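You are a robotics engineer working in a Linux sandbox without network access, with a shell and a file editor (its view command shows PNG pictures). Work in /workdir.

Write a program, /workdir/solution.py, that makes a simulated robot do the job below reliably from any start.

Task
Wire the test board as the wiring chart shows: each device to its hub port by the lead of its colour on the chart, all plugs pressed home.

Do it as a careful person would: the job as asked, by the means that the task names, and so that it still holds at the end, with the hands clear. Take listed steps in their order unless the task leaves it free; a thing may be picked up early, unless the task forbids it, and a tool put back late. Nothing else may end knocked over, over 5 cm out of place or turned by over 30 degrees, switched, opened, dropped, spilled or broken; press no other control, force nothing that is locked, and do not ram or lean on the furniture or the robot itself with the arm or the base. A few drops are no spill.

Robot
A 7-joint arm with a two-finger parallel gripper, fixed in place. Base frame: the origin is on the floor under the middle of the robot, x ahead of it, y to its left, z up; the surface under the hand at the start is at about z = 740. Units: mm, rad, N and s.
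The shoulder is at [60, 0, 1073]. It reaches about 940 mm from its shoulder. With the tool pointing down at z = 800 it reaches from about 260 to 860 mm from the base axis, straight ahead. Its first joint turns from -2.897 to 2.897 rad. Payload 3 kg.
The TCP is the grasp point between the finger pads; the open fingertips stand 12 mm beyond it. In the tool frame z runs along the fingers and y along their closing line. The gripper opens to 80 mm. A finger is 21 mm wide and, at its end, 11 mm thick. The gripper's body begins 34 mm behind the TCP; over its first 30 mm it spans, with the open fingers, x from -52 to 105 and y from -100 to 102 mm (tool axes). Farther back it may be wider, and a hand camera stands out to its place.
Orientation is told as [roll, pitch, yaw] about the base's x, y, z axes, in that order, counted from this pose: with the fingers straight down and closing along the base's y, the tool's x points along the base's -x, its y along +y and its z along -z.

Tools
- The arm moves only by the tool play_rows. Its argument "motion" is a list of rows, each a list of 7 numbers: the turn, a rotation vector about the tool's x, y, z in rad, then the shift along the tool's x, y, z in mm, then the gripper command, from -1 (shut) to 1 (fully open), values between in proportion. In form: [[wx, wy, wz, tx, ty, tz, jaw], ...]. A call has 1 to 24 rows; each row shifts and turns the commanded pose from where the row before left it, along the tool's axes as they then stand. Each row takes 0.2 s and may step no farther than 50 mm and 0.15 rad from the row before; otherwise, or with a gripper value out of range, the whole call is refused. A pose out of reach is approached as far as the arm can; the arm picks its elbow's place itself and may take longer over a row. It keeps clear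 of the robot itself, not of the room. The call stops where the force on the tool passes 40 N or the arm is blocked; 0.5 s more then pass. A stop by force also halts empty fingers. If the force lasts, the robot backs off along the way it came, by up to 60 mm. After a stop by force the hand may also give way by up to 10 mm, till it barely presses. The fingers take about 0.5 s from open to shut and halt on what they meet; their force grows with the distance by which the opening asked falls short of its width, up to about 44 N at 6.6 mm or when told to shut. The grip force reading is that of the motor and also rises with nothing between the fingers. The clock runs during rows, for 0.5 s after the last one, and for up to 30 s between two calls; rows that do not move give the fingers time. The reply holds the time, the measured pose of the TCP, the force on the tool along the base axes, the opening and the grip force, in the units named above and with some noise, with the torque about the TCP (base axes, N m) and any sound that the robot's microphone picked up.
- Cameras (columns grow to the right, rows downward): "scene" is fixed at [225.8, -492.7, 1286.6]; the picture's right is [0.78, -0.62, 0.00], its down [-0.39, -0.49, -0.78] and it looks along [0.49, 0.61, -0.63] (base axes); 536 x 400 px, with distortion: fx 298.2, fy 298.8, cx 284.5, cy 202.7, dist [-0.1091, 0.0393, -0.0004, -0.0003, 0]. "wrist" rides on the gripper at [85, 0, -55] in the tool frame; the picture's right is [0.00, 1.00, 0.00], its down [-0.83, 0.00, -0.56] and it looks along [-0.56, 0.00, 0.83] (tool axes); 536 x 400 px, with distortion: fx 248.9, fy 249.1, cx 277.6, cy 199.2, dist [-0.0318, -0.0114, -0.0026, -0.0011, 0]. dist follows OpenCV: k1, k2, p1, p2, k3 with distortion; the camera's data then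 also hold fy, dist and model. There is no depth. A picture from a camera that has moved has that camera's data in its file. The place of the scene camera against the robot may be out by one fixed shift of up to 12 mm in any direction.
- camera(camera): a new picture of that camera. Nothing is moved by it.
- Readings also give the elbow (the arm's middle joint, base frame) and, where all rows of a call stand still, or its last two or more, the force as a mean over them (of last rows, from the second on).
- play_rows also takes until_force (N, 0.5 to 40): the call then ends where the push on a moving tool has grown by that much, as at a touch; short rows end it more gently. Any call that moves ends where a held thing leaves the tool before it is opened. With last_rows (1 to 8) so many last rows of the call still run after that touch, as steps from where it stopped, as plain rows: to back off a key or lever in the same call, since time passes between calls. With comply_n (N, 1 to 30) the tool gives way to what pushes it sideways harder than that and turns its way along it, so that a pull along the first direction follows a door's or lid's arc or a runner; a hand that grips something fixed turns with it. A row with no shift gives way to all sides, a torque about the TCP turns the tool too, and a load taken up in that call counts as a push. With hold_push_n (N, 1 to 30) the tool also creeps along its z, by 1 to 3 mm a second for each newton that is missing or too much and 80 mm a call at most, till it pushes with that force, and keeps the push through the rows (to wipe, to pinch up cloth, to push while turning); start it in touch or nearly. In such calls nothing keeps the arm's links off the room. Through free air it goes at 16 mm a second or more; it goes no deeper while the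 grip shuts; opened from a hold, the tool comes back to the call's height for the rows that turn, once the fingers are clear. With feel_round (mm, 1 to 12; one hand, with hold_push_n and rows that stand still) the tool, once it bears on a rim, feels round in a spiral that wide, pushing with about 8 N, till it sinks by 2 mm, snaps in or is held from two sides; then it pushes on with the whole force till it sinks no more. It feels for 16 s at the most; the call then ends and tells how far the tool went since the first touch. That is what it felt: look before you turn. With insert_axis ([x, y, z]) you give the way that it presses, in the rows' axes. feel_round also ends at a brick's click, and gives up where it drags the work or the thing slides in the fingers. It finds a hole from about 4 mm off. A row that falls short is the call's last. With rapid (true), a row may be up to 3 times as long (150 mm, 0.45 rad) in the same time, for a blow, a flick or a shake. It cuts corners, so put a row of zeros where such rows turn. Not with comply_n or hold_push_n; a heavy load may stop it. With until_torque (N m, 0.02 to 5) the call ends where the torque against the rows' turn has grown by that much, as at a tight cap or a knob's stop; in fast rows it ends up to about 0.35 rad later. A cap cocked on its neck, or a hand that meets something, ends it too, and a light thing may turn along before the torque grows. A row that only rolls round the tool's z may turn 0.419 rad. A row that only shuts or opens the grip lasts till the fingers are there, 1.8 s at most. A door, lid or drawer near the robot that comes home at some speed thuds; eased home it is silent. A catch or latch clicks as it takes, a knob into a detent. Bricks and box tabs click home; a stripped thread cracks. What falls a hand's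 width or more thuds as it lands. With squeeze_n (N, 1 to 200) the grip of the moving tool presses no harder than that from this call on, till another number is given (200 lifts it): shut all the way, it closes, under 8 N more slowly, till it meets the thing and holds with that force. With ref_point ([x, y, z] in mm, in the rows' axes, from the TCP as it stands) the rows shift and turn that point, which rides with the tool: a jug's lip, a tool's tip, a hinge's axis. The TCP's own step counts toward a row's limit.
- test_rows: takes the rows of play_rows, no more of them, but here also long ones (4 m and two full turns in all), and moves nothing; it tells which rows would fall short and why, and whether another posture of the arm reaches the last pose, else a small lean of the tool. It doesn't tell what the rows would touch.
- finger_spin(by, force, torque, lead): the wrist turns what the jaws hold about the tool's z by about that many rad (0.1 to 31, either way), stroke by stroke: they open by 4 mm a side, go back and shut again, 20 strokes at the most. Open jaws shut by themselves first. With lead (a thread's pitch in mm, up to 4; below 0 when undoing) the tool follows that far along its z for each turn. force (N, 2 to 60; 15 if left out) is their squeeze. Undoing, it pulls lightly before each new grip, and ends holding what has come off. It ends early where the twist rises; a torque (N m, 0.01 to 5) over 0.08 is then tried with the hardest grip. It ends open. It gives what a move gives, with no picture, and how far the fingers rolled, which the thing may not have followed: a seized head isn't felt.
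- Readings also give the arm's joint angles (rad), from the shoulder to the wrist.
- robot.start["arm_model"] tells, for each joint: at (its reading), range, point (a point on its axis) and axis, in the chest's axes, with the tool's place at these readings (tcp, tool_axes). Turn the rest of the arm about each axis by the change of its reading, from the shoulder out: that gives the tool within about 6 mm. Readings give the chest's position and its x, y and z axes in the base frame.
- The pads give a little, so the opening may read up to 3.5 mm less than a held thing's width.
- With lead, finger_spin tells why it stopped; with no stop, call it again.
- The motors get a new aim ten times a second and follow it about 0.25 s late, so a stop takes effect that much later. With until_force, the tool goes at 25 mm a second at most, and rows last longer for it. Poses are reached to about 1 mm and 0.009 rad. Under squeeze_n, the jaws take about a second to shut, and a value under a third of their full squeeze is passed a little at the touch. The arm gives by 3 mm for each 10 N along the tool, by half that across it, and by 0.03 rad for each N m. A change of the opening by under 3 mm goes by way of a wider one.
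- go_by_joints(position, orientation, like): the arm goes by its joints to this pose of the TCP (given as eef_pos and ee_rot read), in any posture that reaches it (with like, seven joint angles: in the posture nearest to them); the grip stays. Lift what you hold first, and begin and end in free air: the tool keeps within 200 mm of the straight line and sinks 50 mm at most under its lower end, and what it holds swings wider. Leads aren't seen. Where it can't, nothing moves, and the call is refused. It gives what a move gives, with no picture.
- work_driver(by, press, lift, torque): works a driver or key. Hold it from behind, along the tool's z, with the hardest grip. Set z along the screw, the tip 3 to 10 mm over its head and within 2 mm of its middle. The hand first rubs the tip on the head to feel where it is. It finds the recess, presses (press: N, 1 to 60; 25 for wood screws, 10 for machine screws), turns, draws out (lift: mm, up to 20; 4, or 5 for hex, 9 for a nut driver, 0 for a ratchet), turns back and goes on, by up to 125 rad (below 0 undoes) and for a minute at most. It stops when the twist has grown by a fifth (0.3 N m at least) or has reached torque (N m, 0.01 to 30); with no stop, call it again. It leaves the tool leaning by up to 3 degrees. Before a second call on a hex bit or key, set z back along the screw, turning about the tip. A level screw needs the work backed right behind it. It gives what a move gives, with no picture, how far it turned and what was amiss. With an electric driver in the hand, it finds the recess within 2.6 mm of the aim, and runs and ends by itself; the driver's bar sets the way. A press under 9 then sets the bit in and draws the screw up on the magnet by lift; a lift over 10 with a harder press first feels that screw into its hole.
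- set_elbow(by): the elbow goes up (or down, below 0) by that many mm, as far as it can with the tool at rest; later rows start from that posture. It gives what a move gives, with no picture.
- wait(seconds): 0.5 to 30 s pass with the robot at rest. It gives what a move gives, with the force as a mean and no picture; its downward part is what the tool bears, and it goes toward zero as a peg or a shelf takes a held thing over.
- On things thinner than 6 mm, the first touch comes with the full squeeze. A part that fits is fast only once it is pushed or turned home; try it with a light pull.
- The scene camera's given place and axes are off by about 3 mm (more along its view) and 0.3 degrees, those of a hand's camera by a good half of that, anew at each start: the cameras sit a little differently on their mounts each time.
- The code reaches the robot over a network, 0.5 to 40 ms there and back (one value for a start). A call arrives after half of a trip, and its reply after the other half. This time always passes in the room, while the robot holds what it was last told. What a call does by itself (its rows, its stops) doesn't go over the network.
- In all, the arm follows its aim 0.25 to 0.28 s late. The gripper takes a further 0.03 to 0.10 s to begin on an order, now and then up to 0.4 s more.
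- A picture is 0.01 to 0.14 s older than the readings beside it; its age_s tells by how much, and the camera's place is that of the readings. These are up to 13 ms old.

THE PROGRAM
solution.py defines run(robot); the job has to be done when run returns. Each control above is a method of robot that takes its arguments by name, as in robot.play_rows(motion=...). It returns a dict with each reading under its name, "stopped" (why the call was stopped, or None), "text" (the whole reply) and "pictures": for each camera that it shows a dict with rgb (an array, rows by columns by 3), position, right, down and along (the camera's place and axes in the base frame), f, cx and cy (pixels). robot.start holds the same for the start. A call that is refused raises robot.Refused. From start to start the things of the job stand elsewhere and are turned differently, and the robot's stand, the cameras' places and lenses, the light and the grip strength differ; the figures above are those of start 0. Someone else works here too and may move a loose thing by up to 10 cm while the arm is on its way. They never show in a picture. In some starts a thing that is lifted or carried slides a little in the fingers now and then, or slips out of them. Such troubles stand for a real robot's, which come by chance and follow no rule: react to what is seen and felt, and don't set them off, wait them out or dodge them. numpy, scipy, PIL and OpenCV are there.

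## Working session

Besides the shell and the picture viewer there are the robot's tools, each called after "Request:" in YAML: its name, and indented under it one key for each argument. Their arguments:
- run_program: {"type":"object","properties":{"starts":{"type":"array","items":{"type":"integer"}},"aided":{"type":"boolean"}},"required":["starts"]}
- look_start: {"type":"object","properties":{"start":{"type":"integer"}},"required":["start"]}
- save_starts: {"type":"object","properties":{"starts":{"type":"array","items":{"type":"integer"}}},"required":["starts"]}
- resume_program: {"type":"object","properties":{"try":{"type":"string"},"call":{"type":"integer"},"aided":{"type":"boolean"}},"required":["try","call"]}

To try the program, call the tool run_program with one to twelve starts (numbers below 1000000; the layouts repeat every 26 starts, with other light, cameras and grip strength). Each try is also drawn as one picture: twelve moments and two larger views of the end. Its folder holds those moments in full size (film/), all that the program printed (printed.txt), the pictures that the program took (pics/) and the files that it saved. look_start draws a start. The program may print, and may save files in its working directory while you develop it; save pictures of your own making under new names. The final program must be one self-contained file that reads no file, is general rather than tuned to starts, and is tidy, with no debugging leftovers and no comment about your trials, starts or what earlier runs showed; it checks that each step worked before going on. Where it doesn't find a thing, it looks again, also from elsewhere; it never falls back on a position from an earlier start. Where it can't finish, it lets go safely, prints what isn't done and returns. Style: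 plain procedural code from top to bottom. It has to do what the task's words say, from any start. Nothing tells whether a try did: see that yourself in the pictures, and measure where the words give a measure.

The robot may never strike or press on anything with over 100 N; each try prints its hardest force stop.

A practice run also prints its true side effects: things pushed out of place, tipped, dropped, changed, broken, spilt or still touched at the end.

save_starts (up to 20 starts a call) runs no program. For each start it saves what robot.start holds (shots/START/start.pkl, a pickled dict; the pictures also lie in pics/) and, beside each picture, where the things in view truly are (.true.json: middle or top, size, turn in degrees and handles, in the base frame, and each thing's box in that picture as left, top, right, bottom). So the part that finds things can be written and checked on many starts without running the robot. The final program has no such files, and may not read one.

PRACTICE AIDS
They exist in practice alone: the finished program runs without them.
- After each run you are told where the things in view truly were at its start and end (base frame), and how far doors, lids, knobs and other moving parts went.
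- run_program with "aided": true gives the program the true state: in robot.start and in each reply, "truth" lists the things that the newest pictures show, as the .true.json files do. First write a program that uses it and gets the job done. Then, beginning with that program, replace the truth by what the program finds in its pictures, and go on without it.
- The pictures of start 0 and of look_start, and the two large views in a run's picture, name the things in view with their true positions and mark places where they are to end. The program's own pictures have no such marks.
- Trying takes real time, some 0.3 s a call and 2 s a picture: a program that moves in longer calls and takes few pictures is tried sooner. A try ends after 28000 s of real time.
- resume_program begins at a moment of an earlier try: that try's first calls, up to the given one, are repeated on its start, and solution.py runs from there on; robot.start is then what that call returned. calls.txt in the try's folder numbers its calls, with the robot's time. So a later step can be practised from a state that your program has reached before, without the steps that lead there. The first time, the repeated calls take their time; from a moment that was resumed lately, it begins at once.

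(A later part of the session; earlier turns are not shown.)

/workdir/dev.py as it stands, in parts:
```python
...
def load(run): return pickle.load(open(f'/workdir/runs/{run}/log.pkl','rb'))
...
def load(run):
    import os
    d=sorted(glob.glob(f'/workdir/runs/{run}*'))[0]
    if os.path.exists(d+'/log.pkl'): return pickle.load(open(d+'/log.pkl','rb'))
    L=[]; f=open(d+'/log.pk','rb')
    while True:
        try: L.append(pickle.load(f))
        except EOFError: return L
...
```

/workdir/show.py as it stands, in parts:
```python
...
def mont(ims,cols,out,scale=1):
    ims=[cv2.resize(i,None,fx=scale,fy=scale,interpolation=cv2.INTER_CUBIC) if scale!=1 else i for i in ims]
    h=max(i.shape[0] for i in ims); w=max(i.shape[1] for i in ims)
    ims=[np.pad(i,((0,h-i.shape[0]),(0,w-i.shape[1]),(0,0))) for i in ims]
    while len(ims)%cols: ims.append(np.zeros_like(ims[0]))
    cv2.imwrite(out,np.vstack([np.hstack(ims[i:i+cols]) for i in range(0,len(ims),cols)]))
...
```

Request:
run_program:
  starts: [19,20,21,22,23,24,25]

```text
start 19: the program ran to its end; ended at 680 s after 508 calls; force stops 0; side effects: none; picture: runs/032_start19/film.png
truly, at the start (base frame, mm): red lead middle [514.0, 378.0, 743.0]; red plug middle [373.0, 525.0, 747.0], turned 44.0 degrees; red plug middle [655.0, 230.0, 747.0], turned 44.0 degrees; yellow lead middle [557.0, 482.0, 743.0]; yellow plug middle [413.0, 626.0, 747.0], turned 45.0 degrees; yellow plug middle [701.0, 338.0, 747.0], turned 45.0 degrees; white lead middle [427.0, 413.0, 743.0]; white plug middle [299.0, 572.0, 747.0], turned 39.0 degrees; white plug middle [555.0, 255.0, 747.0], turned 39.0 degrees; blue lead middle [464.0, 490.0, 743.0]; blue plug middle [316.0, 630.0, 747.0],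 turned 47.0 degrees; blue plug middle [612.0, 351.0, 747.0], turned 47.0 degrees
truly, at the end (base frame, mm): red lead middle [510.0, 672.0, 881.0]; red plug middle [413.0, 738.0, 792.0], turned -67.0 degrees; red plug middle [557.0, 603.0, 792.0], turned -113.0 degrees; yellow lead middle [562.0, 638.0, 884.0]; yellow plug middle [469.0, 681.0, 793.0], turned 67.0 degrees; yellow plug middle [589.0, 571.0, 792.0], turned 163.0 degrees; white lead middle [607.0, 585.0, 883.0]; white plug middle [524.0, 636.0, 792.0], turned 112.0 degrees; white plug middle [668.0, 484.0, 792.0], turned -113.0 degrees; blue lead middle [682.0, 493.0, 846.0]; blue plug middle [621.0, 538.0, 792.0], turned 67.0 degrees; blue plug middle [724.0, 427.0, 792.0], turned -67.0 degrees; suction cup middle [257.0, 768.0, 753.0], turned 45.0 degrees; buffer sleeve middle [177.0, 707.0, 752.0], turned 45.0 degrees; suction cup middle [213.0, 812.0, 753.0], turned 45.0 degrees; buffer sleeve middle [134.0, 750.0, 752.0], turned 45.0 degrees
The board is wired.

start 20: the program ran to its end; ended at 736 s after 538 calls; force stops 0; side effects: none; picture: runs/032_start20/film.png
truly, at the start (base frame, mm): red lead middle [440.0, 478.0, 743.0]; red plug middle [299.0, 625.0, 747.0], turned 44.0 degrees; red plug middle [582.0, 332.0, 747.0], turned 44.0 degrees; yellow lead middle [568.0, 484.0, 743.0]; yellow plug middle [394.0, 584.0, 747.0], turned 63.0 degrees; yellow plug middle [721.0, 352.0, 747.0], turned 50.0 degrees; white lead middle [442.0, 394.0, 743.0]; white plug middle [307.0, 547.0, 747.0], turned 41.0 degrees; white plug middle [577.0, 241.0, 747.0], turned 41.0 degrees; blue lead middle [504.0, 526.0, 744.0]; blue plug middle [367.0, 677.0, 747.0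], turned 44.0 degrees; blue plug middle [634.0, 370.0, 747.0], turned 41.0 degrees; buffer sleeve middle [177.0, 707.0, 752.0], turned 45.0 degrees; buffer sleeve middle [135.0, 750.0, 752.0], turned 45.0 degrees; suction cup middle [258.0, 768.0, 753.0], turned 45.0 degrees; buffer sleeve middle [92.0, 792.0, 752.0], turned 45.0 degrees
truly, at the end (base frame, mm): red lead middle [504.0, 694.0, 885.0]; red plug middle [413.0, 738.0, 792.0], turned 65.0 degrees; red plug middle [557.0, 603.0, 792.0], turned -112.0 degrees; yellow lead middle [547.0, 630.0, 895.0]; yellow plug middle [470.0, 682.0, 792.0], turned 112.0 degrees; yellow plug middle [590.0, 571.0, 793.0], turned -158.0 degrees; white lead middle [608.0, 584.0, 883.0]; white plug middle [524.0, 635.0, 792.0], turned 112.0 degrees; white plug middle [668.0, 484.0, 792.0], turned -112.0 degrees; blue lead middle [686.0, 514.0, 889.0]; blue plug middle [622.0, 538.0, 792.0], turned 113.0 degrees; blue plug middle [724.0, 427.0, 792.0], turned -112.0 degrees; suction cup middle [258.0, 768.0, 753.0], turned 45.0 degrees; buffer sleeve middle [177.0, 707.0, 752.0], turned 45.0 degrees; suction cup middle [213.0, 812.0, 753.0], turned 45.0 degrees; buffer sleeve middle [135.0, 750.0, 752.0], turned 45.0 degrees
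The board is wired.

start 21: the program ran to its end; ended at 634 s after 476 calls; force stops 0; side effects: none; picture: runs/032_start21/film.png
truly, at the start (base frame, mm): red lead middle [498.0, 419.0, 745.0]; red plug middle [371.0, 549.0, 747.0], turned 12.0 degrees; red plug middle [618.0, 281.0, 747.0], turned -168.0 degrees; yellow lead middle [465.0, 586.0, 743.0]; yellow plug middle [319.0, 728.0, 747.0], turned 46.0 degrees; yellow plug middle [610.0, 443.0, 747.0], turned 46.0 degrees; white lead middle [300.0, 507.0, 743.0]; white plug middle [161.0, 656.0, 747.0], turned 43.0 degrees; white plug middle [438.0, 357.0, 747.0], turned 43.0 degrees; blue lead middle [450.0, 466.0, 743.0]; blue plug middle [335.0, 634.0, 747.0], turned 36.0 degrees; blue plug middle [572.0, 305.0, 747.0], turned 43.0 degrees
truly, at the end (base frame, mm): red lead middle [475.0, 685.0, 832.0]; red plug middle [378.0, 773.0, 792.0], turned -68.0 degrees; red plug middle [521.0, 638.0, 792.0], turned -158.0 degrees; yellow lead middle [501.0, 676.0, 894.0]; yellow plug middle [434.0, 717.0, 792.0], turned 112.0 degrees; yellow plug middle [554.0, 606.0, 792.0], turned -158.0 degrees; white lead middle [568.0, 615.0, 886.0]; white plug middle [489.0, 671.0, 792.0], turned 134.0 degrees; white plug middle [632.0, 519.0, 792.0], turned -113.0 degrees; blue lead middle [643.0, 539.0, 895.0]; blue plug middle [586.0, 573.0, 792.0], turned 112.0 degrees; blue plug middle [689.0, 462.0, 792.0], turned -112.0 degrees; wiring chart middle [699.0, 750.0, 873.0], turned -57.0 degrees
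The board is wired.

start 22: the program ran to its end; ended at 673 s after 485 calls; force stops 0; side effects: none; picture: runs/032_start22/film.png
truly, at the start (base frame, mm): red lead middle [517.0, 369.0, 743.0]; red plug middle [367.0, 507.0, 747.0], turned 48.0 degrees; red plug middle [668.0, 231.0, 747.0], turned 48.0 degrees; yellow lead middle [582.0, 419.0, 743.0]; yellow plug middle [463.0, 583.0, 747.0], turned 37.0 degrees; yellow plug middle [702.0, 256.0, 747.0], turned 40.0 degrees; white lead middle [439.0, 383.0, 743.0]; white plug middle [289.0, 521.0, 747.0], turned 47.0 degrees; white plug middle [589.0, 245.0, 747.0], turned 47.0 degrees; blue lead middle [512.0, 510.0, 744.0]; blue plug middle [374.0, 661.0, 747.0], turned 41.0 degrees; blue plug middle [651.0, 361.0, 747.0], turned 39.0 degrees
truly, at the end (base frame, mm): red lead middle [529.0, 645.0, 893.0]; red plug middle [448.0, 703.0, 792.0], turned 66.0 degrees; red plug middle [592.0, 568.0, 792.0], turned -112.0 degrees; yellow lead middle [584.0, 596.0, 893.0]; yellow plug middle [505.0, 646.0, 792.0], turned 67.0 degrees; yellow plug middle [624.0, 535.0, 792.0], turned -157.0 degrees; white lead middle [642.0, 547.0, 885.0]; white plug middle [559.0, 600.0, 792.0], turned 111.0 degrees; white plug middle [703.0, 448.0, 792.0], turned -113.0 degrees; blue lead middle [707.0, 481.0, 848.0]; blue plug middle [657.0, 503.0, 792.0], turned 68.0 degrees; blue plug middle [759.0, 391.0, 792.0], turned 25.0 degrees; suction cup middle [293.0, 733.0, 753.0], turned 45.0 degrees; buffer sleeve middle [212.0, 672.0, 752.0], turned 45.0 degrees; suction cup middle [248.0, 777.0, 753.0], turned 45.0 degrees; buffer sleeve middle [170.0, 714.0, 752.0], turned 45.0 degrees
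The board is wired.

start 23: the program ran to its end; ended at 731 s after 501 calls; force stops 0; side effects: none; picture: runs/032_start23/film.png
truly, at the start (base frame, mm): red lead middle [527.0, 379.0, 743.0]; red plug middle [398.0, 537.0, 747.0], turned 39.0 degrees; red plug middle [656.0, 221.0, 747.0], turned 39.0 degrees; yellow lead middle [421.0, 459.0, 743.0]; yellow plug middle [279.0, 604.0, 747.0], turned 45.0 degrees; yellow plug middle [545.0, 298.0, 747.0], turned 29.0 degrees; white lead middle [277.0, 401.0, 743.0]; white plug middle [123.0, 534.0, 747.0], turned 49.0 degrees; white plug middle [430.0, 267.0, 747.0], turned 49.0 degrees; blue lead middle [400.0, 373.0, 743.0]; blue plug middle [283.0, 540.0, 747.0], turned 35.0 degrees; blue plug middle [517.0, 207.0, 747.0], turned 35.0 degrees; buffer sleeve middle [106.0, 636.0, 752.0], turned 45.0 degrees; suction cup middle [187.0, 697.0, 753.0], turned 45.0 degrees; buffer sleeve middle [64.0, 679.0, 752.0], turned 45.0 degrees; suction cup middle [142.0, 742.0, 753.0], turned 45.0 degrees
truly, at the end (base frame, mm): red lead middle [418.0, 606.0, 891.0]; red plug middle [342.0, 667.0, 792.0], turned -160.0 degrees; red plug middle [486.0, 532.0, 792.0], turned 112.0 degrees; yellow lead middle [470.0, 556.0, 896.0]; yellow plug middle [399.0, 611.0, 792.0], turned 67.0 degrees; yellow plug middle [518.0, 500.0, 792.0], turned -157.0 degrees; white lead middle [540.0, 518.0, 880.0]; white plug middle [453.0, 565.0, 792.0], turned 113.0 degrees; white plug middle [597.0, 413.0, 792.0], turned -112.0 degrees; blue lead middle [620.0, 444.0, 888.0]; blue plug middle [551.0, 467.0, 792.0], turned 67.0 degrees; blue plug middle [654.0, 357.0, 792.0], turned -112.0 degrees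; suction cup middle [187.0, 697.0, 753.0], turned 45.0 degrees; buffer sleeve middle [106.0, 636.0, 752.0], turned 45.0 degrees; suction cup middle [142.0, 742.0, 753.0], turned 45.0 degrees; buffer sleeve middle [64.0, 679.0, 752.0], turned 45.0 degrees
The board is wired.

start 24: the program ran to its end; ended at 692 s after 501 calls; force stops 0; side effects: none; picture: runs/032_start24/film.png
truly, at the start (base frame, mm): red lead middle [538.0, 383.0, 743.0]; red plug middle [394.0, 526.0, 747.0], turned 45.0 degrees; red plug middle [683.0, 240.0, 747.0], turned 45.0 degrees; yellow lead middle [549.0, 489.0, 743.0]; yellow plug middle [409.0, 637.0, 747.0], turned 43.0 degrees; yellow plug middle [688.0, 340.0, 747.0], turned 43.0 degrees; white lead middle [378.0, 466.0, 743.0]; white plug middle [224.0, 599.0, 747.0], turned 49.0 degrees; white plug middle [532.0, 332.0, 747.0], turned 49.0 degrees; blue lead middle [512.0, 465.0, 743.0]; blue plug middle [369.0, 611.0, 747.0], turned 44.0 degrees; blue plug middle [655.0, 320.0, 747.0], turned 44.0 degrees; buffer sleeve middle [177.0, 707.0, 752.0], turned 45.0 degrees; buffer sleeve middle [134.0, 750.0, 752.0], turned 45.0 degrees; suction cup middle [257.0, 768.0, 753.0], turned 45.0 degrees; buffer sleeve middle [92.0, 792.0, 752.0], turned 45.0 degrees
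truly, at the end (base frame, mm): red lead middle [507.0, 673.0, 886.0]; red plug middle [413.0, 738.0, 792.0], turned -23.0 degrees; red plug middle [557.0, 603.0, 792.0], turned -110.0 degrees; yellow lead middle [544.0, 651.0, 889.0]; yellow plug middle [469.0, 681.0, 793.0], turned 67.0 degrees; yellow plug middle [589.0, 570.0, 792.0], turned -112.0 degrees; white lead middle [605.0, 582.0, 885.0]; white plug middle [523.0, 636.0, 793.0], turned 112.0 degrees; white plug middle [668.0, 484.0, 792.0], turned -112.0 degrees; blue lead middle [685.0, 499.0, 894.0]; blue plug middle [621.0, 538.0, 792.0], turned 68.0 degrees; blue plug middle [724.0, 427.0, 792.0], turned -112.0 degrees; suction cup middle [257.0, 768.0, 753.0], turned 45.0 degrees; buffer sleeve middle [177.0, 707.0, 752.0], turned 45.0 degrees; suction cup middle [213.0, 812.0, 753.0], turned 45.0 degrees; buffer sleeve middle [134.0, 750.0, 752.0], turned 45.0 degrees
The board is wired.

start 25: the program ran to its end; ended at 971 s after 688 calls; force stops 1, the hardest at 40 N; side effects: none; picture: runs/032_start25/film.png
truly, at the start (base frame, mm): red lead middle [573.0, 477.0, 750.0]; red plug middle [447.0, 627.0, 748.0], turned -115.0 degrees; red plug middle [673.0, 302.0, 747.0], turned 37.0 degrees; yellow lead middle [530.0, 534.0, 745.0]; yellow plug middle [367.0, 652.0, 747.0], turned 56.0 degrees; yellow plug middle [661.0, 383.0, 747.0], turned 29.0 degrees; white lead middle [390.0, 417.0, 743.0]; white plug middle [247.0, 562.0, 747.0], turned 45.0 degrees; white plug middle [534.0, 272.0, 747.0], turned 45.0 degrees; blue lead middle [580.0, 470.0, 744.0]; blue plug middle [406.0, 572.0, 747.0], turned 54.0 degrees; blue plug middle [736.0, 343.0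, 747.0], turned 41.0 degrees
truly, at the end (base frame, mm): red lead middle [513.0, 635.0, 818.0]; red plug middle [413.0, 738.0, 792.0], turned -23.0 degrees; red plug middle [557.0, 603.0, 792.0], turned 23.0 degrees; yellow lead middle [539.0, 603.0, 809.0]; yellow plug middle [470.0, 682.0, 792.0], turned 55.0 degrees; yellow plug middle [589.0, 570.0, 792.0], turned -157.0 degrees; white lead middle [606.0, 582.0, 886.0]; white plug middle [525.0, 637.0, 793.0], turned 114.0 degrees; white plug middle [668.0, 484.0, 792.0], turned -112.0 degrees; blue lead middle [640.0, 512.0, 812.0]; blue plug middle [621.0, 538.0, 792.0], turned 68.0 degrees; blue plug middle [724.0, 427.0, 792.0], turned -112.0 degrees; wiring chart middle [780.0, 677.0, 873.0], turned -40.0 degrees
The board is wired.
```

View /workdir/runs/032_start25/film.png

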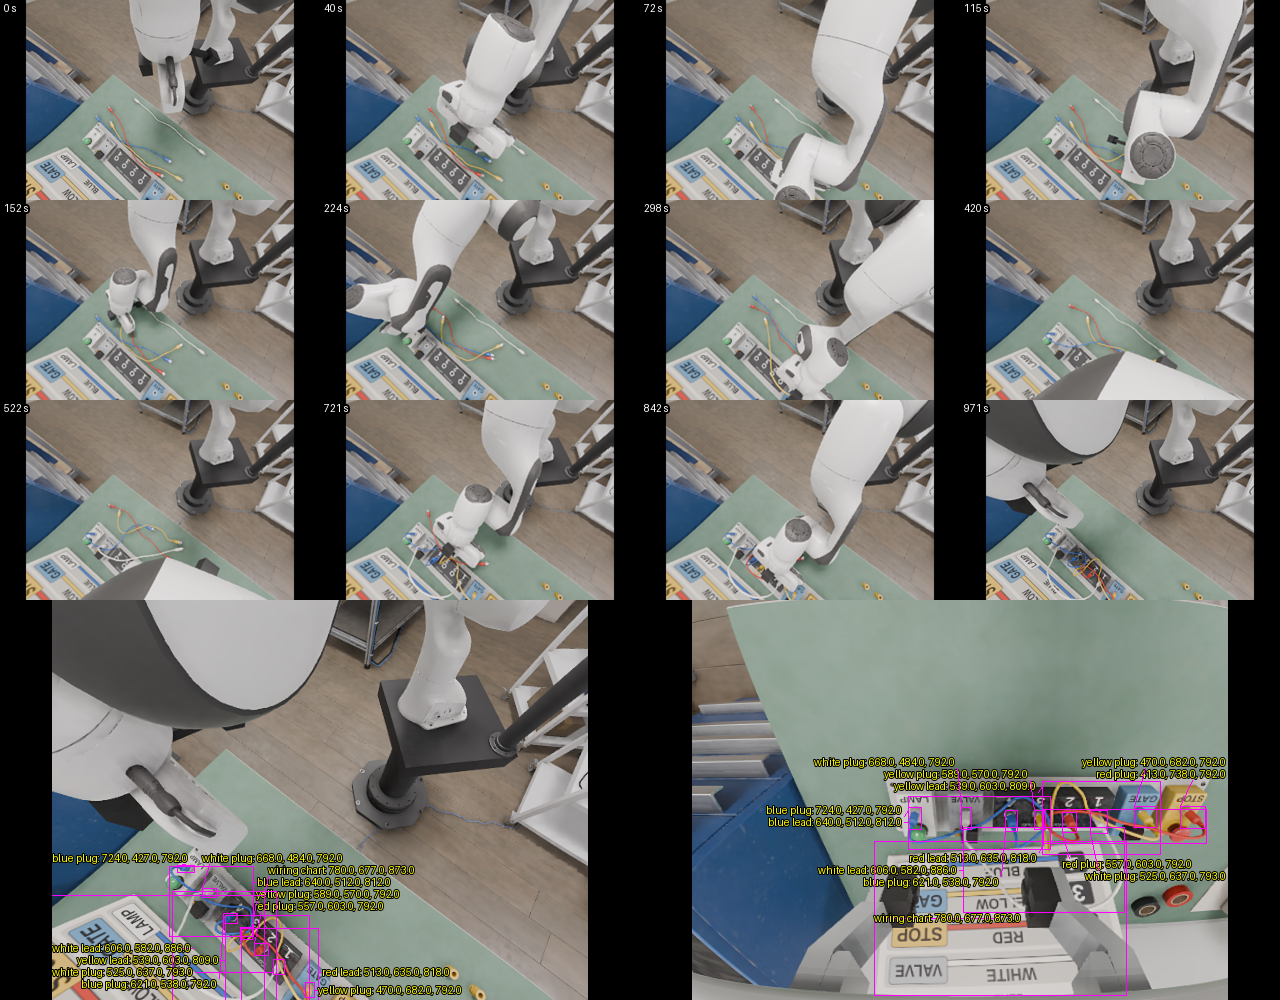

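```bash
cd /workdir && ls runs/032_start25/film | head -20; ls runs/032_start25/pics | tail -4; grep -n -i "stop" runs/032_start25/calls.txt | cut -c1-200 | head; head -3 runs/032_start25/calls.txt | cut -c1-200; cat show.py
```

```text
00_0s.png
01_40s.png
02_72s.png
03_115s.png
04_152s.png
05_224s.png
06_298s.png
07_420s.png
08_522s.png
09_721s.png
10_842s.png
11_971s.png
734_wrist.json
734_wrist.png
737_wrist.json
737_wrist.png
1 1.0 s play_rows
2 3.3 s play_rows
3 4.3 s wait
import pickle,cv2,numpy as np,sys
def mont(ims,cols,out,scale=1):
    ims=[cv2.resize(i,None,fx=scale,fy=scale,interpolation=cv2.INTER_CUBIC) if scale!=1 else i for i in ims]
    h=max(i.shape[0] for i in ims); w=max(i.shape[1] for i in ims)
    ims=[np.pad(i,((0,h-i.shape[0]),(0,w-i.shape[1]),(0,0))) for i in ims]
    while len(ims)%cols: ims.append(np.zeros_like(ims[0]))
    cv2.imwrite(out,np.vstack([np.hstack(ims[i:i+cols]) for i in range(0,len(ims),cols)]))
if __name__=='__main__':
    L=pickle.load(open(sys.argv[1]+'/log.pkl','rb'))
    idx=eval(sys.argv[2]) if len(sys.argv)>2 else range(len(L))
    cols=int(sys.argv[3]) if len(sys.argv)>3 else 3
    sc=float(sys.argv[4]) if len(sys.argv)>4 else 1
    ims=[]
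    for i in idx:
        im=L[i]['pic']['rgb'][:,:,::-1].copy(); cv2.putText(im,f"{i} {L[i]['tag']}",(5,16),0,0.5,(0,0,255),1); ims.append(im)
    mont(ims,cols,'v/a.png',sc); print(len(L))
```

Request:
run_program:
  starts: [2600,2601,2602,2603,2604,2605,2606,2607,2608,2609,2610,2611]

```text
start 2600: the program ran to its end; ended at 861 s after 598 calls; force stops 0; side effects: none; picture: runs/033_start2600/film.png
truly, at the start (base frame, mm): red lead middle [497.0, 428.0, 751.0]; red plug middle [456.0, 622.0, 784.0], turned 17.0 degrees; red plug middle [581.0, 245.0, 747.0], turned 34.0 degrees; yellow lead middle [442.0, 553.0, 743.0]; yellow plug middle [293.0, 692.0, 747.0], turned 48.0 degrees; yellow plug middle [589.0, 411.0, 747.0], turned 46.0 degrees; white lead middle [353.0, 432.0, 743.0]; white plug middle [217.0, 584.0, 747.0], turned 42.0 degrees; white plug middle [488.0, 279.0, 747.0], turned 42.0 degrees; blue lead middle [446.0, 469.0, 745.0]; blue plug middle [299.0, 610.0, 747.0], turned 45.0 degrees; blue plug middle [588.0, 323.0, 747.0], turned 38.0 degrees
truly, at the end (base frame, mm): red lead middle [446.0, 636.0, 834.0]; red plug middle [344.0, 738.0, 793.0], turned 114.0 degrees; red plug middle [486.0, 603.0, 792.0], turned -68.0 degrees; yellow lead middle [470.0, 661.0, 885.0]; yellow plug middle [399.0, 682.0, 792.0], turned 113.0 degrees; yellow plug middle [519.0, 571.0, 792.0], turned -112.0 degrees; white lead middle [522.0, 589.0, 873.0]; white plug middle [453.0, 635.0, 792.0], turned 160.0 degrees; white plug middle [597.0, 483.0, 792.0], turned -112.0 degrees; blue lead middle [560.0, 520.0, 827.0]; blue plug middle [551.0, 539.0, 793.0], turned 59.0 degrees; blue plug middle [651.0, 429.0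, 793.0], turned -111.0 degrees; wiring chart middle [685.0, 688.0, 873.0], turned -55.0 degrees
The board is wired.

start 2601: the program ran to its end; ended at 1107 s after 756 calls; force stops 1, the hardest at 40 N; side effects: none; picture: runs/033_start2601/film.png
truly, at the start (base frame, mm): red lead middle [369.0, 364.0, 743.0]; red plug middle [225.0, 507.0, 747.0], turned 45.0 degrees; red plug middle [514.0, 220.0, 747.0], turned 45.0 degrees; yellow lead middle [410.0, 520.0, 743.0]; yellow plug middle [268.0, 667.0, 747.0], turned 44.0 degrees; yellow plug middle [551.0, 373.0, 747.0], turned 44.0 degrees; white lead middle [296.0, 401.0, 743.0]; white plug middle [144.0, 537.0, 747.0], turned 48.0 degrees; white plug middle [447.0, 265.0, 747.0], turned 48.0 degrees; blue lead middle [422.0, 430.0, 743.0]; blue plug middle [277.0, 573.0, 747.0], turned 45.0 degrees; blue plug middle [566.0, 287.0, 747.0], turned 45.0 degrees
truly, at the end (base frame, mm): red lead middle [411.0, 629.0, 860.0]; red plug middle [306.0, 702.0, 792.0], turned 138.0 degrees; red plug middle [451.0, 567.0, 792.0], turned 67.0 degrees; yellow lead middle [439.0, 613.0, 891.0]; yellow plug middle [363.0, 646.0, 792.0], turned 66.0 degrees; yellow plug middle [482.0, 535.0, 793.0], turned -109.0 degrees; white lead middle [479.0, 555.0, 845.0]; white plug middle [419.0, 601.0, 793.0], turned 85.0 degrees; white plug middle [561.0, 449.0, 792.0], turned -110.0 degrees; blue lead middle [582.0, 451.0, 897.0]; blue plug middle [516.0, 503.0, 792.0], turned 67.0 degrees; blue plug middle [618.0, 391.0, 792.0], turned -157.0 degrees; suction cup middle [151.0, 733.0, 753.0], turned 45.0 degrees; buffer sleeve middle [71.0, 672.0, 752.0], turned 45.0 degrees; suction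 cup middle [107.0, 777.0, 753.0], turned 45.0 degrees; buffer sleeve middle [28.0, 714.0, 752.0], turned 45.0 degrees
The board is wired.

start 2602: the program ran to its end; ended at 698 s after 505 calls; force stops 0; side effects: none; picture: runs/033_start2602/film.png
truly, at the start (base frame, mm): red lead middle [462.0, 357.0, 743.0]; red plug middle [308.0, 486.0, 747.0], turned 45.0 degrees; red plug middle [613.0, 223.0, 747.0], turned 42.0 degrees; yellow lead middle [367.0, 493.0, 743.0]; yellow plug middle [199.0, 608.0, 747.0], turned 56.0 degrees; yellow plug middle [536.0, 378.0, 747.0], turned 56.0 degrees; white lead middle [243.0, 441.0, 743.0]; white plug middle [101.0, 587.0, 747.0], turned 44.0 degrees; white plug middle [384.0, 294.0, 747.0], turned 44.0 degrees; blue lead middle [419.0, 414.0, 745.0]; blue plug middle [287.0, 570.0, 748.0], turned 37.0 degrees; blue plug middle [551.0, 260.0, 747.0], turned 43.0 degrees
truly, at the end (base frame, mm): red lead middle [418.0, 607.0, 891.0]; red plug middle [342.0, 667.0, 792.0], turned -67.0 degrees; red plug middle [486.0, 532.0, 792.0], turned 21.0 degrees; yellow lead middle [470.0, 563.0, 895.0]; yellow plug middle [398.0, 611.0, 792.0], turned 69.0 degrees; yellow plug middle [518.0, 500.0, 792.0], turned -157.0 degrees; white lead middle [533.0, 507.0, 887.0]; white plug middle [453.0, 565.0, 792.0], turned 112.0 degrees; white plug middle [597.0, 413.0, 792.0], turned -112.0 degrees; blue lead middle [610.0, 434.0, 894.0]; blue plug middle [551.0, 467.0, 792.0], turned 112.0 degrees; blue plug middle [653.0, 356.0, 792.0], turned -112.0 degrees; suction cup middle [187.0, 697.0, 753.0], turned 45.0 degrees; buffer sleeve middle [106.0, 636.0, 752.0], turned 45.0 degrees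; suction cup middle [142.0, 742.0, 753.0], turned 45.0 degrees; buffer sleeve middle [64.0, 679.0, 752.0], turned 45.0 degrees
The board is wired.

start 2603: the program ran to its end; ended at 616 s after 470 calls; force stops 0; side effects: none; picture: runs/033_start2603/film.png
truly, at the start (base frame, mm): red lead middle [347.0, 492.0, 743.0]; red plug middle [204.0, 637.0, 747.0], turned 45.0 degrees; red plug middle [492.0, 348.0, 747.0], turned 45.0 degrees; yellow lead middle [445.0, 503.0, 743.0]; yellow plug middle [301.0, 647.0, 747.0], turned 45.0 degrees; yellow plug middle [588.0, 358.0, 747.0], turned 45.0 degrees; white lead middle [292.0, 445.0, 743.0]; white plug middle [152.0, 593.0, 747.0], turned 43.0 degrees; white plug middle [432.0, 297.0, 747.0], turned 43.0 degrees; blue lead middle [313.0, 580.0, 743.0]; blue plug middle [176.0, 732.0, 747.0], turned 42.0 degrees; blue plug middle [449.0, 429.0, 747.0], turned 42.0 degrees
truly, at the end (base frame, mm): red lead middle [384.0, 716.0, 893.0]; red plug middle [307.0, 774.0, 792.0], turned 111.0 degrees; red plug middle [451.0, 639.0, 792.0], turned -112.0 degrees; yellow lead middle [446.0, 669.0, 892.0]; yellow plug middle [364.0, 717.0, 792.0], turned 66.0 degrees; yellow plug middle [483.0, 606.0, 792.0], turned -158.0 degrees; white lead middle [497.0, 617.0, 885.0]; white plug middle [418.0, 671.0, 792.0], turned 160.0 degrees; white plug middle [562.0, 519.0, 792.0], turned -114.0 degrees; blue lead middle [576.0, 543.0, 893.0]; blue plug middle [515.0, 573.0, 792.0], turned 112.0 degrees; blue plug middle [619.0, 463.0, 793.0], turned -112.0 degrees; suction cup middle [151.0, 803.0, 753.0], turned 45.0 degrees; buffer sleeve middle [71.0, 742.0, 752.0], turned 45.0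 degrees; suction cup middle [107.0, 848.0, 753.0], turned 45.0 degrees; buffer sleeve middle [28.0, 785.0, 752.0], turned 45.0 degrees
The board is wired.

start 2604: the program ran to its end; ended at 574 s after 413 calls; force stops 0; side effects: none; picture: runs/033_start2604/film.png
truly, at the start (base frame, mm): red lead middle [283.0, 490.0, 743.0]; red plug middle [142.0, 637.0, 747.0], turned 44.0 degrees; red plug middle [424.0, 343.0, 747.0], turned 44.0 degrees; yellow lead middle [443.0, 422.0, 743.0]; yellow plug middle [296.0, 563.0, 747.0], turned 46.0 degrees; yellow plug middle [590.0, 280.0, 747.0], turned 46.0 degrees; white lead middle [335.0, 386.0, 743.0]; white plug middle [179.0, 518.0, 747.0], turned 50.0 degrees; white plug middle [490.0, 254.0, 747.0], turned 50.0 degrees; blue lead middle [309.0, 501.0, 744.0]; blue plug middle [183.0, 654.0, 747.0], turned 47.0 degrees; blue plug middle [356.0, 313.0, 747.0], turned -10.0 degrees; buffer sleeve middle [71.0, 672.0, 752.0], turned 45.0 degrees; suction cup middle [151.0, 733.0, 753.0], turned 45.0 degrees
truly, at the end (base frame, mm): red lead middle [384.0, 640.0, 893.0]; red plug middle [307.0, 703.0, 792.0], turned 112.0 degrees; red plug middle [450.0, 568.0, 792.0], turned -112.0 degrees; yellow lead middle [429.0, 606.0, 895.0]; yellow plug middle [363.0, 646.0, 793.0], turned 65.0 degrees; yellow plug middle [483.0, 535.0, 792.0], turned -110.0 degrees; white lead middle [493.0, 538.0, 889.0]; white plug middle [418.0, 600.0, 792.0], turned 109.0 degrees; white plug middle [561.0, 448.0, 792.0], turned -115.0 degrees; blue lead middle [580.0, 483.0, 884.0]; blue plug middle [516.0, 503.0, 792.0], turned -162.0 degrees; blue plug middle [618.0, 392.0, 792.0], turned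 -112.0 degrees; wiring chart middle [589.0, 669.0, 873.0], turned -45.0 degrees
The board is wired.

start 2605: the program ran to its end; ended at 685 s after 484 calls; force stops 0; side effects: none; picture: runs/033_start2605/film.png
truly, at the start (base frame, mm): red lead middle [498.0, 392.0, 743.0]; red plug middle [342.0, 522.0, 747.0], turned 50.0 degrees; red plug middle [655.0, 262.0, 747.0], turned 50.0 degrees; yellow lead middle [557.0, 434.0, 743.0]; yellow plug middle [406.0, 571.0, 747.0], turned 48.0 degrees; yellow plug middle [708.0, 297.0, 747.0], turned 48.0 degrees; white lead middle [474.0, 335.0, 743.0]; white plug middle [309.0, 454.0, 747.0], turned 54.0 degrees; white plug middle [640.0, 216.0, 747.0], turned 54.0 degrees; blue lead middle [428.0, 481.0, 743.0]; blue plug middle [273.0, 613.0, 747.0], turned 49.0 degrees; blue plug middle [582.0, 348.0, 747.0], turned 49.0 degrees
truly, at the end (base frame, mm): red lead middle [453.0, 643.0, 893.0]; red plug middle [378.0, 703.0, 792.0], turned 112.0 degrees; red plug middle [521.0, 568.0, 792.0], turned -112.0 degrees; yellow lead middle [537.0, 613.0, 858.0]; yellow plug middle [434.0, 646.0, 792.0], turned -67.0 degrees; yellow plug middle [554.0, 535.0, 792.0], turned -113.0 degrees; white lead middle [566.0, 540.0, 888.0]; white plug middle [488.0, 600.0, 792.0], turned 112.0 degrees; white plug middle [632.0, 448.0, 792.0], turned -112.0 degrees; blue lead middle [652.0, 459.0, 895.0]; blue plug middle [586.0, 503.0, 792.0], turned 113.0 degrees; blue plug middle [689.0, 392.0, 792.0], turned -157.0 degrees
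The board is wired.

start 2606: the program ran to its end; ended at 842 s after 608 calls; force stops 0; side effects: none; picture: runs/033_start2606/film.png
truly, at the start (base frame, mm): red lead middle [534.0, 505.0, 743.0]; red plug middle [363.0, 612.0, 747.0], turned 70.0 degrees; red plug middle [679.0, 364.0, 747.0], turned 43.0 degrees; yellow lead middle [460.0, 613.0, 743.0]; yellow plug middle [311.0, 752.0, 747.0], turned 45.0 degrees; yellow plug middle [599.0, 466.0, 747.0], turned 34.0 degrees; white lead middle [455.0, 408.0, 743.0]; white plug middle [311.0, 552.0, 747.0], turned 45.0 degrees; white plug middle [599.0, 264.0, 747.0], turned 45.0 degrees; blue lead middle [436.0, 511.0, 743.0]; blue plug middle [292.0, 655.0, 747.0], turned 45.0 degrees; blue plug middle [580.0, 367.0, 747.0], turned 45.0 degrees
truly, at the end (base frame, mm): red lead middle [479.0, 692.0, 822.0]; red plug middle [378.0, 773.0, 792.0], turned -132.0 degrees; red plug middle [521.0, 639.0, 792.0], turned -112.0 degrees; yellow lead middle [503.0, 683.0, 892.0]; yellow plug middle [434.0, 717.0, 792.0], turned 22.0 degrees; yellow plug middle [554.0, 606.0, 792.0], turned 154.0 degrees; white lead middle [571.0, 617.0, 885.0]; white plug middle [489.0, 671.0, 792.0], turned 112.0 degrees; white plug middle [632.0, 519.0, 792.0], turned -112.0 degrees; blue lead middle [647.0, 548.0, 890.0]; blue plug middle [586.0, 573.0, 792.0], turned 112.0 degrees; blue plug middle [689.0, 463.0, 792.0], turned -112.0 degrees; suction cup middle [222.0, 803.0, 753.0], turned 45.0 degrees; buffer sleeve middle [141.0, 742.0, 752.0], turned 45.0 degrees; suction cup middle [177.0, 848.0, 753.0], turned 45.0 degrees; buffer sleeve middle [99.0, 785.0, 752.0], turned 45.0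 degrees
The board is wired.

start 2607: the program ran to its end; ended at 895 s after 618 calls; force stops 0; side effects: none; picture: runs/033_start2607/film.png
truly, at the start (base frame, mm): red lead middle [399.0, 438.0, 747.0]; red plug middle [218.0, 453.0, 747.0], turned 112.0 degrees; red plug middle [537.0, 305.0, 747.0], turned -144.0 degrees; yellow lead middle [320.0, 614.0, 743.0]; yellow plug middle [178.0, 760.0, 747.0], turned 44.0 degrees; yellow plug middle [461.0, 467.0, 747.0], turned 44.0 degrees; white lead middle [310.0, 434.0, 743.0]; white plug middle [145.0, 554.0, 747.0], turned 54.0 degrees; white plug middle [475.0, 314.0, 747.0], turned 54.0 degrees; blue lead middle [261.0, 543.0, 743.0]; blue plug middle [110.0, 680.0, 747.0], turned 48.0 degrees; blue plug middle [411.0, 406.0, 747.0], turned 48.0 degrees; buffer sleeve middle [0.0, 742.0, 752.0], turned 45.0 degrees
truly, at the end (base frame, mm): red lead middle [332.0, 678.0, 827.0]; red plug middle [236.0, 773.0, 792.0], turned -114.0 degrees; red plug middle [380.0, 638.0, 792.0], turned 110.0 degrees; yellow lead middle [364.0, 666.0, 895.0]; yellow plug middle [293.0, 717.0, 792.0], turned 168.0 degrees; yellow plug middle [412.0, 606.0, 792.0], turned 124.0 degrees; white lead middle [425.0, 582.0, 877.0]; white plug middle [347.0, 671.0, 792.0], turned 157.0 degrees; white plug middle [491.0, 519.0, 792.0], turned -112.0 degrees; blue lead middle [500.0, 535.0, 895.0]; blue plug middle [445.0, 573.0, 792.0], turned 114.0 degrees; blue plug middle [547.0, 462.0, 792.0], turned -157.0 degrees; suction cup middle [81.0, 803.0, 753.0], turned 45.0 degrees; buffer sleeve middle [0.0, 742.0, 752.0], turned 45.0 degrees; suction cup middle [36.0, 848.0, 753.0], turned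 45.0 degrees; buffer sleeve middle [-42.0, 785.0, 752.0], turned 45.0 degrees
The board is wired.

start 2608: the program ran to its end; ended at 971 s after 694 calls; force stops 0; side effects: none; picture: runs/033_start2608/film.png
truly, at the start (base frame, mm): red lead middle [390.0, 377.0, 743.0]; red plug middle [233.0, 507.0, 747.0], turned 51.0 degrees; red plug middle [548.0, 248.0, 747.0], turned 50.0 degrees; yellow lead middle [421.0, 488.0, 743.0]; yellow plug middle [290.0, 644.0, 747.0], turned 40.0 degrees; yellow plug middle [552.0, 331.0, 747.0], turned 40.0 degrees; white lead middle [278.0, 405.0, 743.0]; white plug middle [122.0, 537.0, 747.0], turned 50.0 degrees; white plug middle [433.0, 273.0, 747.0], turned 50.0 degrees; blue lead middle [304.0, 552.0, 743.0]; blue plug middle [171.0, 706.0, 747.0], turned 41.0 degrees; blue plug middle [438.0, 398.0, 747.0], turned 41.0 degrees
truly, at the end (base frame, mm): red lead middle [363.0, 692.0, 888.0]; red plug middle [272.0, 739.0, 793.0], turned 68.0 degrees; red plug middle [415.0, 604.0, 792.0], turned -113.0 degrees; yellow lead middle [411.0, 595.0, 822.0]; yellow plug middle [329.0, 682.0, 792.0], turned 83.0 degrees; yellow plug middle [447.0, 571.0, 792.0], turned 49.0 degrees; white lead middle [437.0, 550.0, 796.0]; white plug middle [383.0, 636.0, 792.0], turned 65.0 degrees; white plug middle [527.0, 485.0, 793.0], turned -109.0 degrees; blue lead middle [486.0, 516.0, 814.0]; blue plug middle [481.0, 539.0, 793.0], turned 71.0 degrees; blue plug middle [581.0, 428.0, 793.0], turned 161.0 degrees; suction cup middle [116.0, 768.0, 753.0], turned 45.0 degrees; buffer sleeve middle [35.0, 707.0, 752.0], turned 45.0 degrees; suction cup middle [71.0, 812.0, 753.0], turned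 45.0 degrees; buffer sleeve middle [-7.0, 750.0, 752.0], turned 45.0 degrees
The board is wired.

start 2609: the program ran to its end; ended at 818 s after 593 calls; force stops 0; side effects: none; picture: runs/033_start2609/film.png
truly, at the start (base frame, mm): red lead middle [510.0, 384.0, 743.0]; red plug middle [349.0, 509.0, 747.0], turned 53.0 degrees; red plug middle [672.0, 260.0, 747.0], turned 53.0 degrees; yellow lead middle [495.0, 506.0, 743.0]; yellow plug middle [349.0, 649.0, 747.0], turned 45.0 degrees; yellow plug middle [640.0, 363.0, 747.0], turned 45.0 degrees; white lead middle [377.0, 421.0, 743.0]; white plug middle [231.0, 564.0, 747.0], turned 46.0 degrees; white plug middle [522.0, 279.0, 747.0], turned 46.0 degrees; blue lead middle [461.0, 440.0, 743.0]; blue plug middle [302.0, 568.0, 747.0], turned 51.0 degrees; blue plug middle [622.0, 316.0, 747.0], turned 55.0 degrees; buffer sleeve middle [142.0, 672.0, 752.0], turned 45.0 degrees; buffer sleeve middle [99.0, 714.0, 752.0], turned 45.0 degrees; buffer sleeve middle [57.0, 757.0, 752.0], turned 45.0 degrees; suction cup middle [222.0, 733.0, 753.0], turned 45.0 degrees
truly, at the end (base frame, mm): red lead middle [462.0, 644.0, 892.0]; red plug middle [377.0, 702.0, 792.0], turned 22.0 degrees; red plug middle [521.0, 568.0, 792.0], turned -112.0 degrees; yellow lead middle [499.0, 595.0, 896.0]; yellow plug middle [434.0, 647.0, 792.0], turned -158.0 degrees; yellow plug middle [554.0, 535.0, 792.0], turned 113.0 degrees; white lead middle [564.0, 538.0, 889.0]; white plug middle [489.0, 600.0, 792.0], turned 112.0 degrees; white plug middle [632.0, 448.0, 792.0], turned -112.0 degrees; blue lead middle [650.0, 451.0, 897.0]; blue plug middle [586.0, 503.0, 792.0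], turned 67.0 degrees; blue plug middle [688.0, 391.0, 793.0], turned -157.0 degrees; wiring chart middle [733.0, 661.0, 873.0], turned -58.0 degrees
The board is wired.

start 2610: the program ran to its end; ended at 852 s after 616 calls; force stops 0; side effects: none; picture: runs/033_start2610/film.png
truly, at the start (base frame, mm): red lead middle [609.0, 408.0, 743.0]; red plug middle [424.0, 492.0, 747.0], turned 71.0 degrees; red plug middle [787.0, 308.0, 747.0], turned 59.0 degrees; yellow lead middle [577.0, 428.0, 744.0]; yellow plug middle [458.0, 590.0, 747.0], turned 45.0 degrees; yellow plug middle [711.0, 280.0, 747.0], turned 55.0 degrees; white lead middle [393.0, 463.0, 743.0]; white plug middle [274.0, 627.0, 747.0], turned 36.0 degrees; white plug middle [513.0, 298.0, 747.0], turned 36.0 degrees; blue lead middle [521.0, 421.0, 743.0]; blue plug middle [380.0, 568.0, 747.0], turned 45.0 degrees; blue plug middle [662.0, 274.0, 747.0], turned 44.0 degrees; buffer sleeve middle [212.0, 672.0, 752.0], turned 45.0 degrees; buffer sleeve middle [170.0, 714.0, 752.0], turned 45.0 degrees; buffer sleeve middle [127.0, 757.0, 752.0], turned 45.0 degrees; buffer sleeve middle [85.0, 799.0, 752.0], turned 45.0 degrees
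truly, at the end (base frame, mm): red lead middle [547.0, 616.0, 815.0]; red plug middle [449.0, 703.0, 792.0], turned 159.0 degrees; red plug middle [592.0, 568.0, 792.0], turned 107.0 degrees; yellow lead middle [565.0, 561.0, 799.0]; yellow plug middle [506.0, 646.0, 793.0], turned -158.0 degrees; yellow plug middle [624.0, 535.0, 792.0], turned -114.0 degrees; white lead middle [642.0, 541.0, 888.0]; white plug middle [560.0, 600.0, 792.0], turned 69.0 degrees; white plug middle [703.0, 448.0, 792.0], turned -114.0 degrees; blue lead middle [721.0, 461.0, 896.0]; blue plug middle [657.0, 503.0, 792.0], turned 67.0 degrees; blue plug middle [759.0, 392.0, 792.0], turned -115.0 degrees; wiring chart middle [861.0, 630.0, 873.0], turned -51.0 degrees
The board is wired.

start 2611: the program ran to its end; ended at 696 s after 517 calls; force stops 0; side effects: none; picture: runs/033_start2611/film.png
truly, at the start (base frame, mm): red lead middle [546.0, 396.0, 743.0]; red plug middle [398.0, 536.0, 747.0], turned 47.0 degrees; red plug middle [694.0, 256.0, 747.0], turned 47.0 degrees; yellow lead middle [567.0, 497.0, 743.0]; yellow plug middle [421.0, 639.0, 747.0], turned 46.0 degrees; yellow plug middle [713.0, 354.0, 747.0], turned 46.0 degrees; white lead middle [402.0, 400.0, 743.0]; white plug middle [260.0, 547.0, 747.0], turned 44.0 degrees; white plug middle [543.0, 254.0, 747.0], turned 44.0 degrees; blue lead middle [429.0, 529.0, 743.0]; blue plug middle [277.0, 665.0, 747.0], turned 48.0 degrees; blue plug middle [581.0, 394.0, 747.0], turned 48.0 degrees
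truly, at the end (base frame, mm): red lead middle [535.0, 646.0, 891.0]; red plug middle [448.0, 703.0, 792.0], turned 20.0 degrees; red plug middle [592.0, 568.0, 792.0], turned -110.0 degrees; yellow lead middle [572.0, 602.0, 895.0]; yellow plug middle [505.0, 646.0, 792.0], turned 68.0 degrees; yellow plug middle [624.0, 535.0, 792.0], turned -112.0 degrees; white lead middle [638.0, 541.0, 888.0]; white plug middle [559.0, 600.0, 792.0], turned 112.0 degrees; white plug middle [703.0, 448.0, 792.0], turned -112.0 degrees; blue lead middle [670.0, 468.0, 861.0]; blue plug middle [658.0, 503.0, 793.0], turned 68.0 degrees; blue plug middle [759.0, 392.0, 792.0], turned -112.0 degrees; suction cup middle [293.0, 733.0, 753.0], turned 45.0 degrees; buffer sleeve middle [212.0, 672.0, 752.0], turned 45.0 degrees; suction cup middle [248.0, 777.0, 753.0], turned 45.0 degrees; buffer sleeve middle [170.0, 714.0, 752.0], turned 45.0 degrees
The board is wired.
```

```bash
cd /workdir && awk '{$1="";$2="";$3=""; print}' runs/033_start2601/calls.txt | sort | uniq -c | sort -rn | head; cat runs/033_start2601/printed.txt; cat > t_end.py <<'E'
import glob,cv2,json,sys,numpy as np
from show import mont
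ims=[]
for d in sorted(glob.glob('runs/032_*'))+sorted(glob.glob('runs/033_*')):
    im=cv2.imread(d+'/film.png')[600:,692:1228]
    fs=sorted(glob.glob(d+'/pics/*_wrist.png'),key=lambda f:int(f.split('/')[-1].split('_')[0]))
    a=cv2.imread(fs[-2]); b=cv2.imread(fs[-3])
    # the chart picture: the first one that looks nearly level from 250 mm over the table
    for f in fs:
        j=json.load(open(f[:-3]+'json'))
        if abs(j['position'][2]-990)<6 and j['along'][2]>-0.5: break
    c=cv2.imread(f)[::-1,::-1][40:330,60:480].copy(); cv2.putText(c,d.split('start')[1],(5,20),0,0.7,(0,0,255),2); ims.append(c)
mont(ims,5,'v/a.png',0.85)
E
python3 t_end.py; cat runs/033_start2601/pics/$(ls runs/033_start2601/pics | grep json | head -3 | tail -1) | head -c 600
```

```text
    453    play_rows
    123    wait
    123    camera
     42    test_rows
     15    go_by_joints
The board is wired.
{"position": [313.4, 310.5, 1162.6], "right": [-0.7064, 0.7078, -0.0001], "down": [0.6178, 0.6167, 0.4877], "along": [0.3454, 0.3444, -0.873], "f": 248.9, "cx": 277.6, "cy": 199.2, "fy": 249.1, "dist": [-0.0318, -0.0114, -0.0026, -0.0011, 0], "model": "radial", "age_s": 0.105}
```

View /workdir/v/a.png

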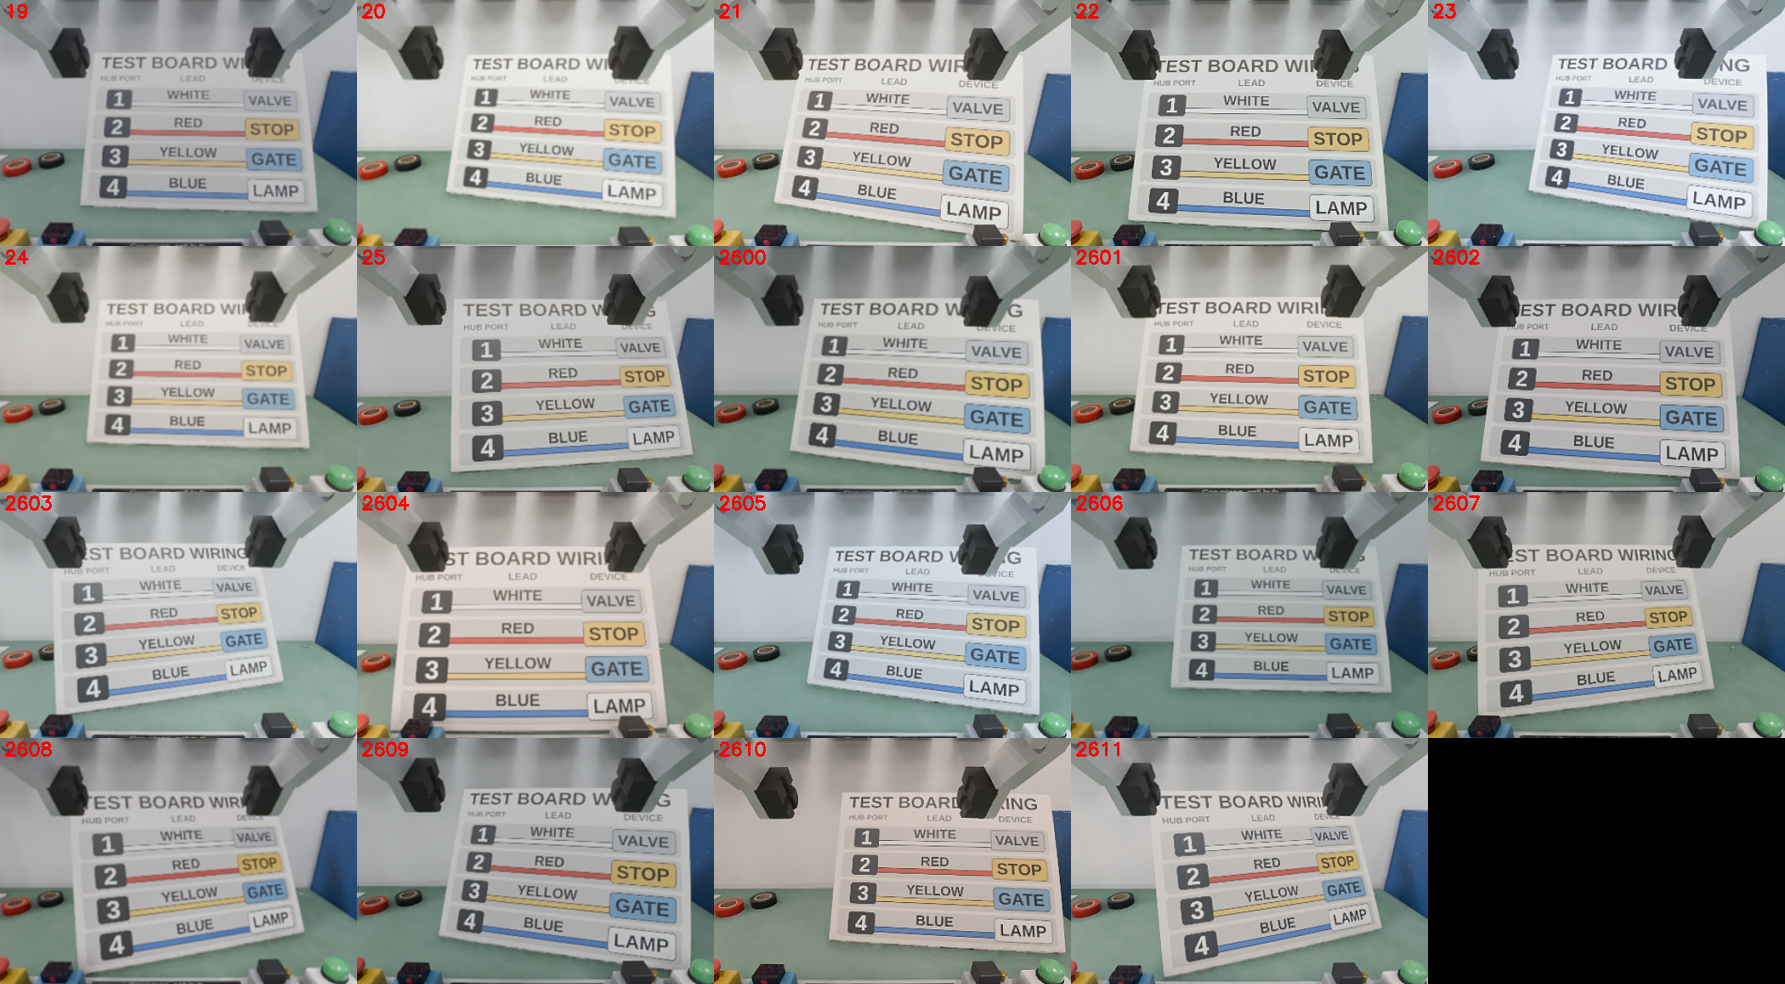

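```bash
cd /workdir && cat > t_end2.py <<'E'
import glob,cv2,json,sys,numpy as np
from show import mont
ims=[]
for d in sum((sorted(glob.glob(f'runs/{r}_*')) for r in sys.argv[1:]),[]):
    fs=sorted(glob.glob(d+'/pics/*_wrist.png'),key=lambda f:int(f.split('/')[-1].split('_')[0]))[-4:]
    key=lambda f:(lambda p:p[0]-p[1])(json.load(open(f[:-3]+'json'))['position'])
    fs=sorted(fs,key=key)
    c=np.hstack([cv2.imread(f)[::-1,::-1][160:330,30:506] for f in (fs[1],fs[2])]).copy(); cv2.putText(c,d.split('start')[1],(5,20),0,0.7,(0,0,255),2); ims.append(c)
mont(ims,2,'v/a.png',0.9)
E
python3 t_end2.py 032 033; cmp solution.py final_a.py && echo same
```

```text
same
```

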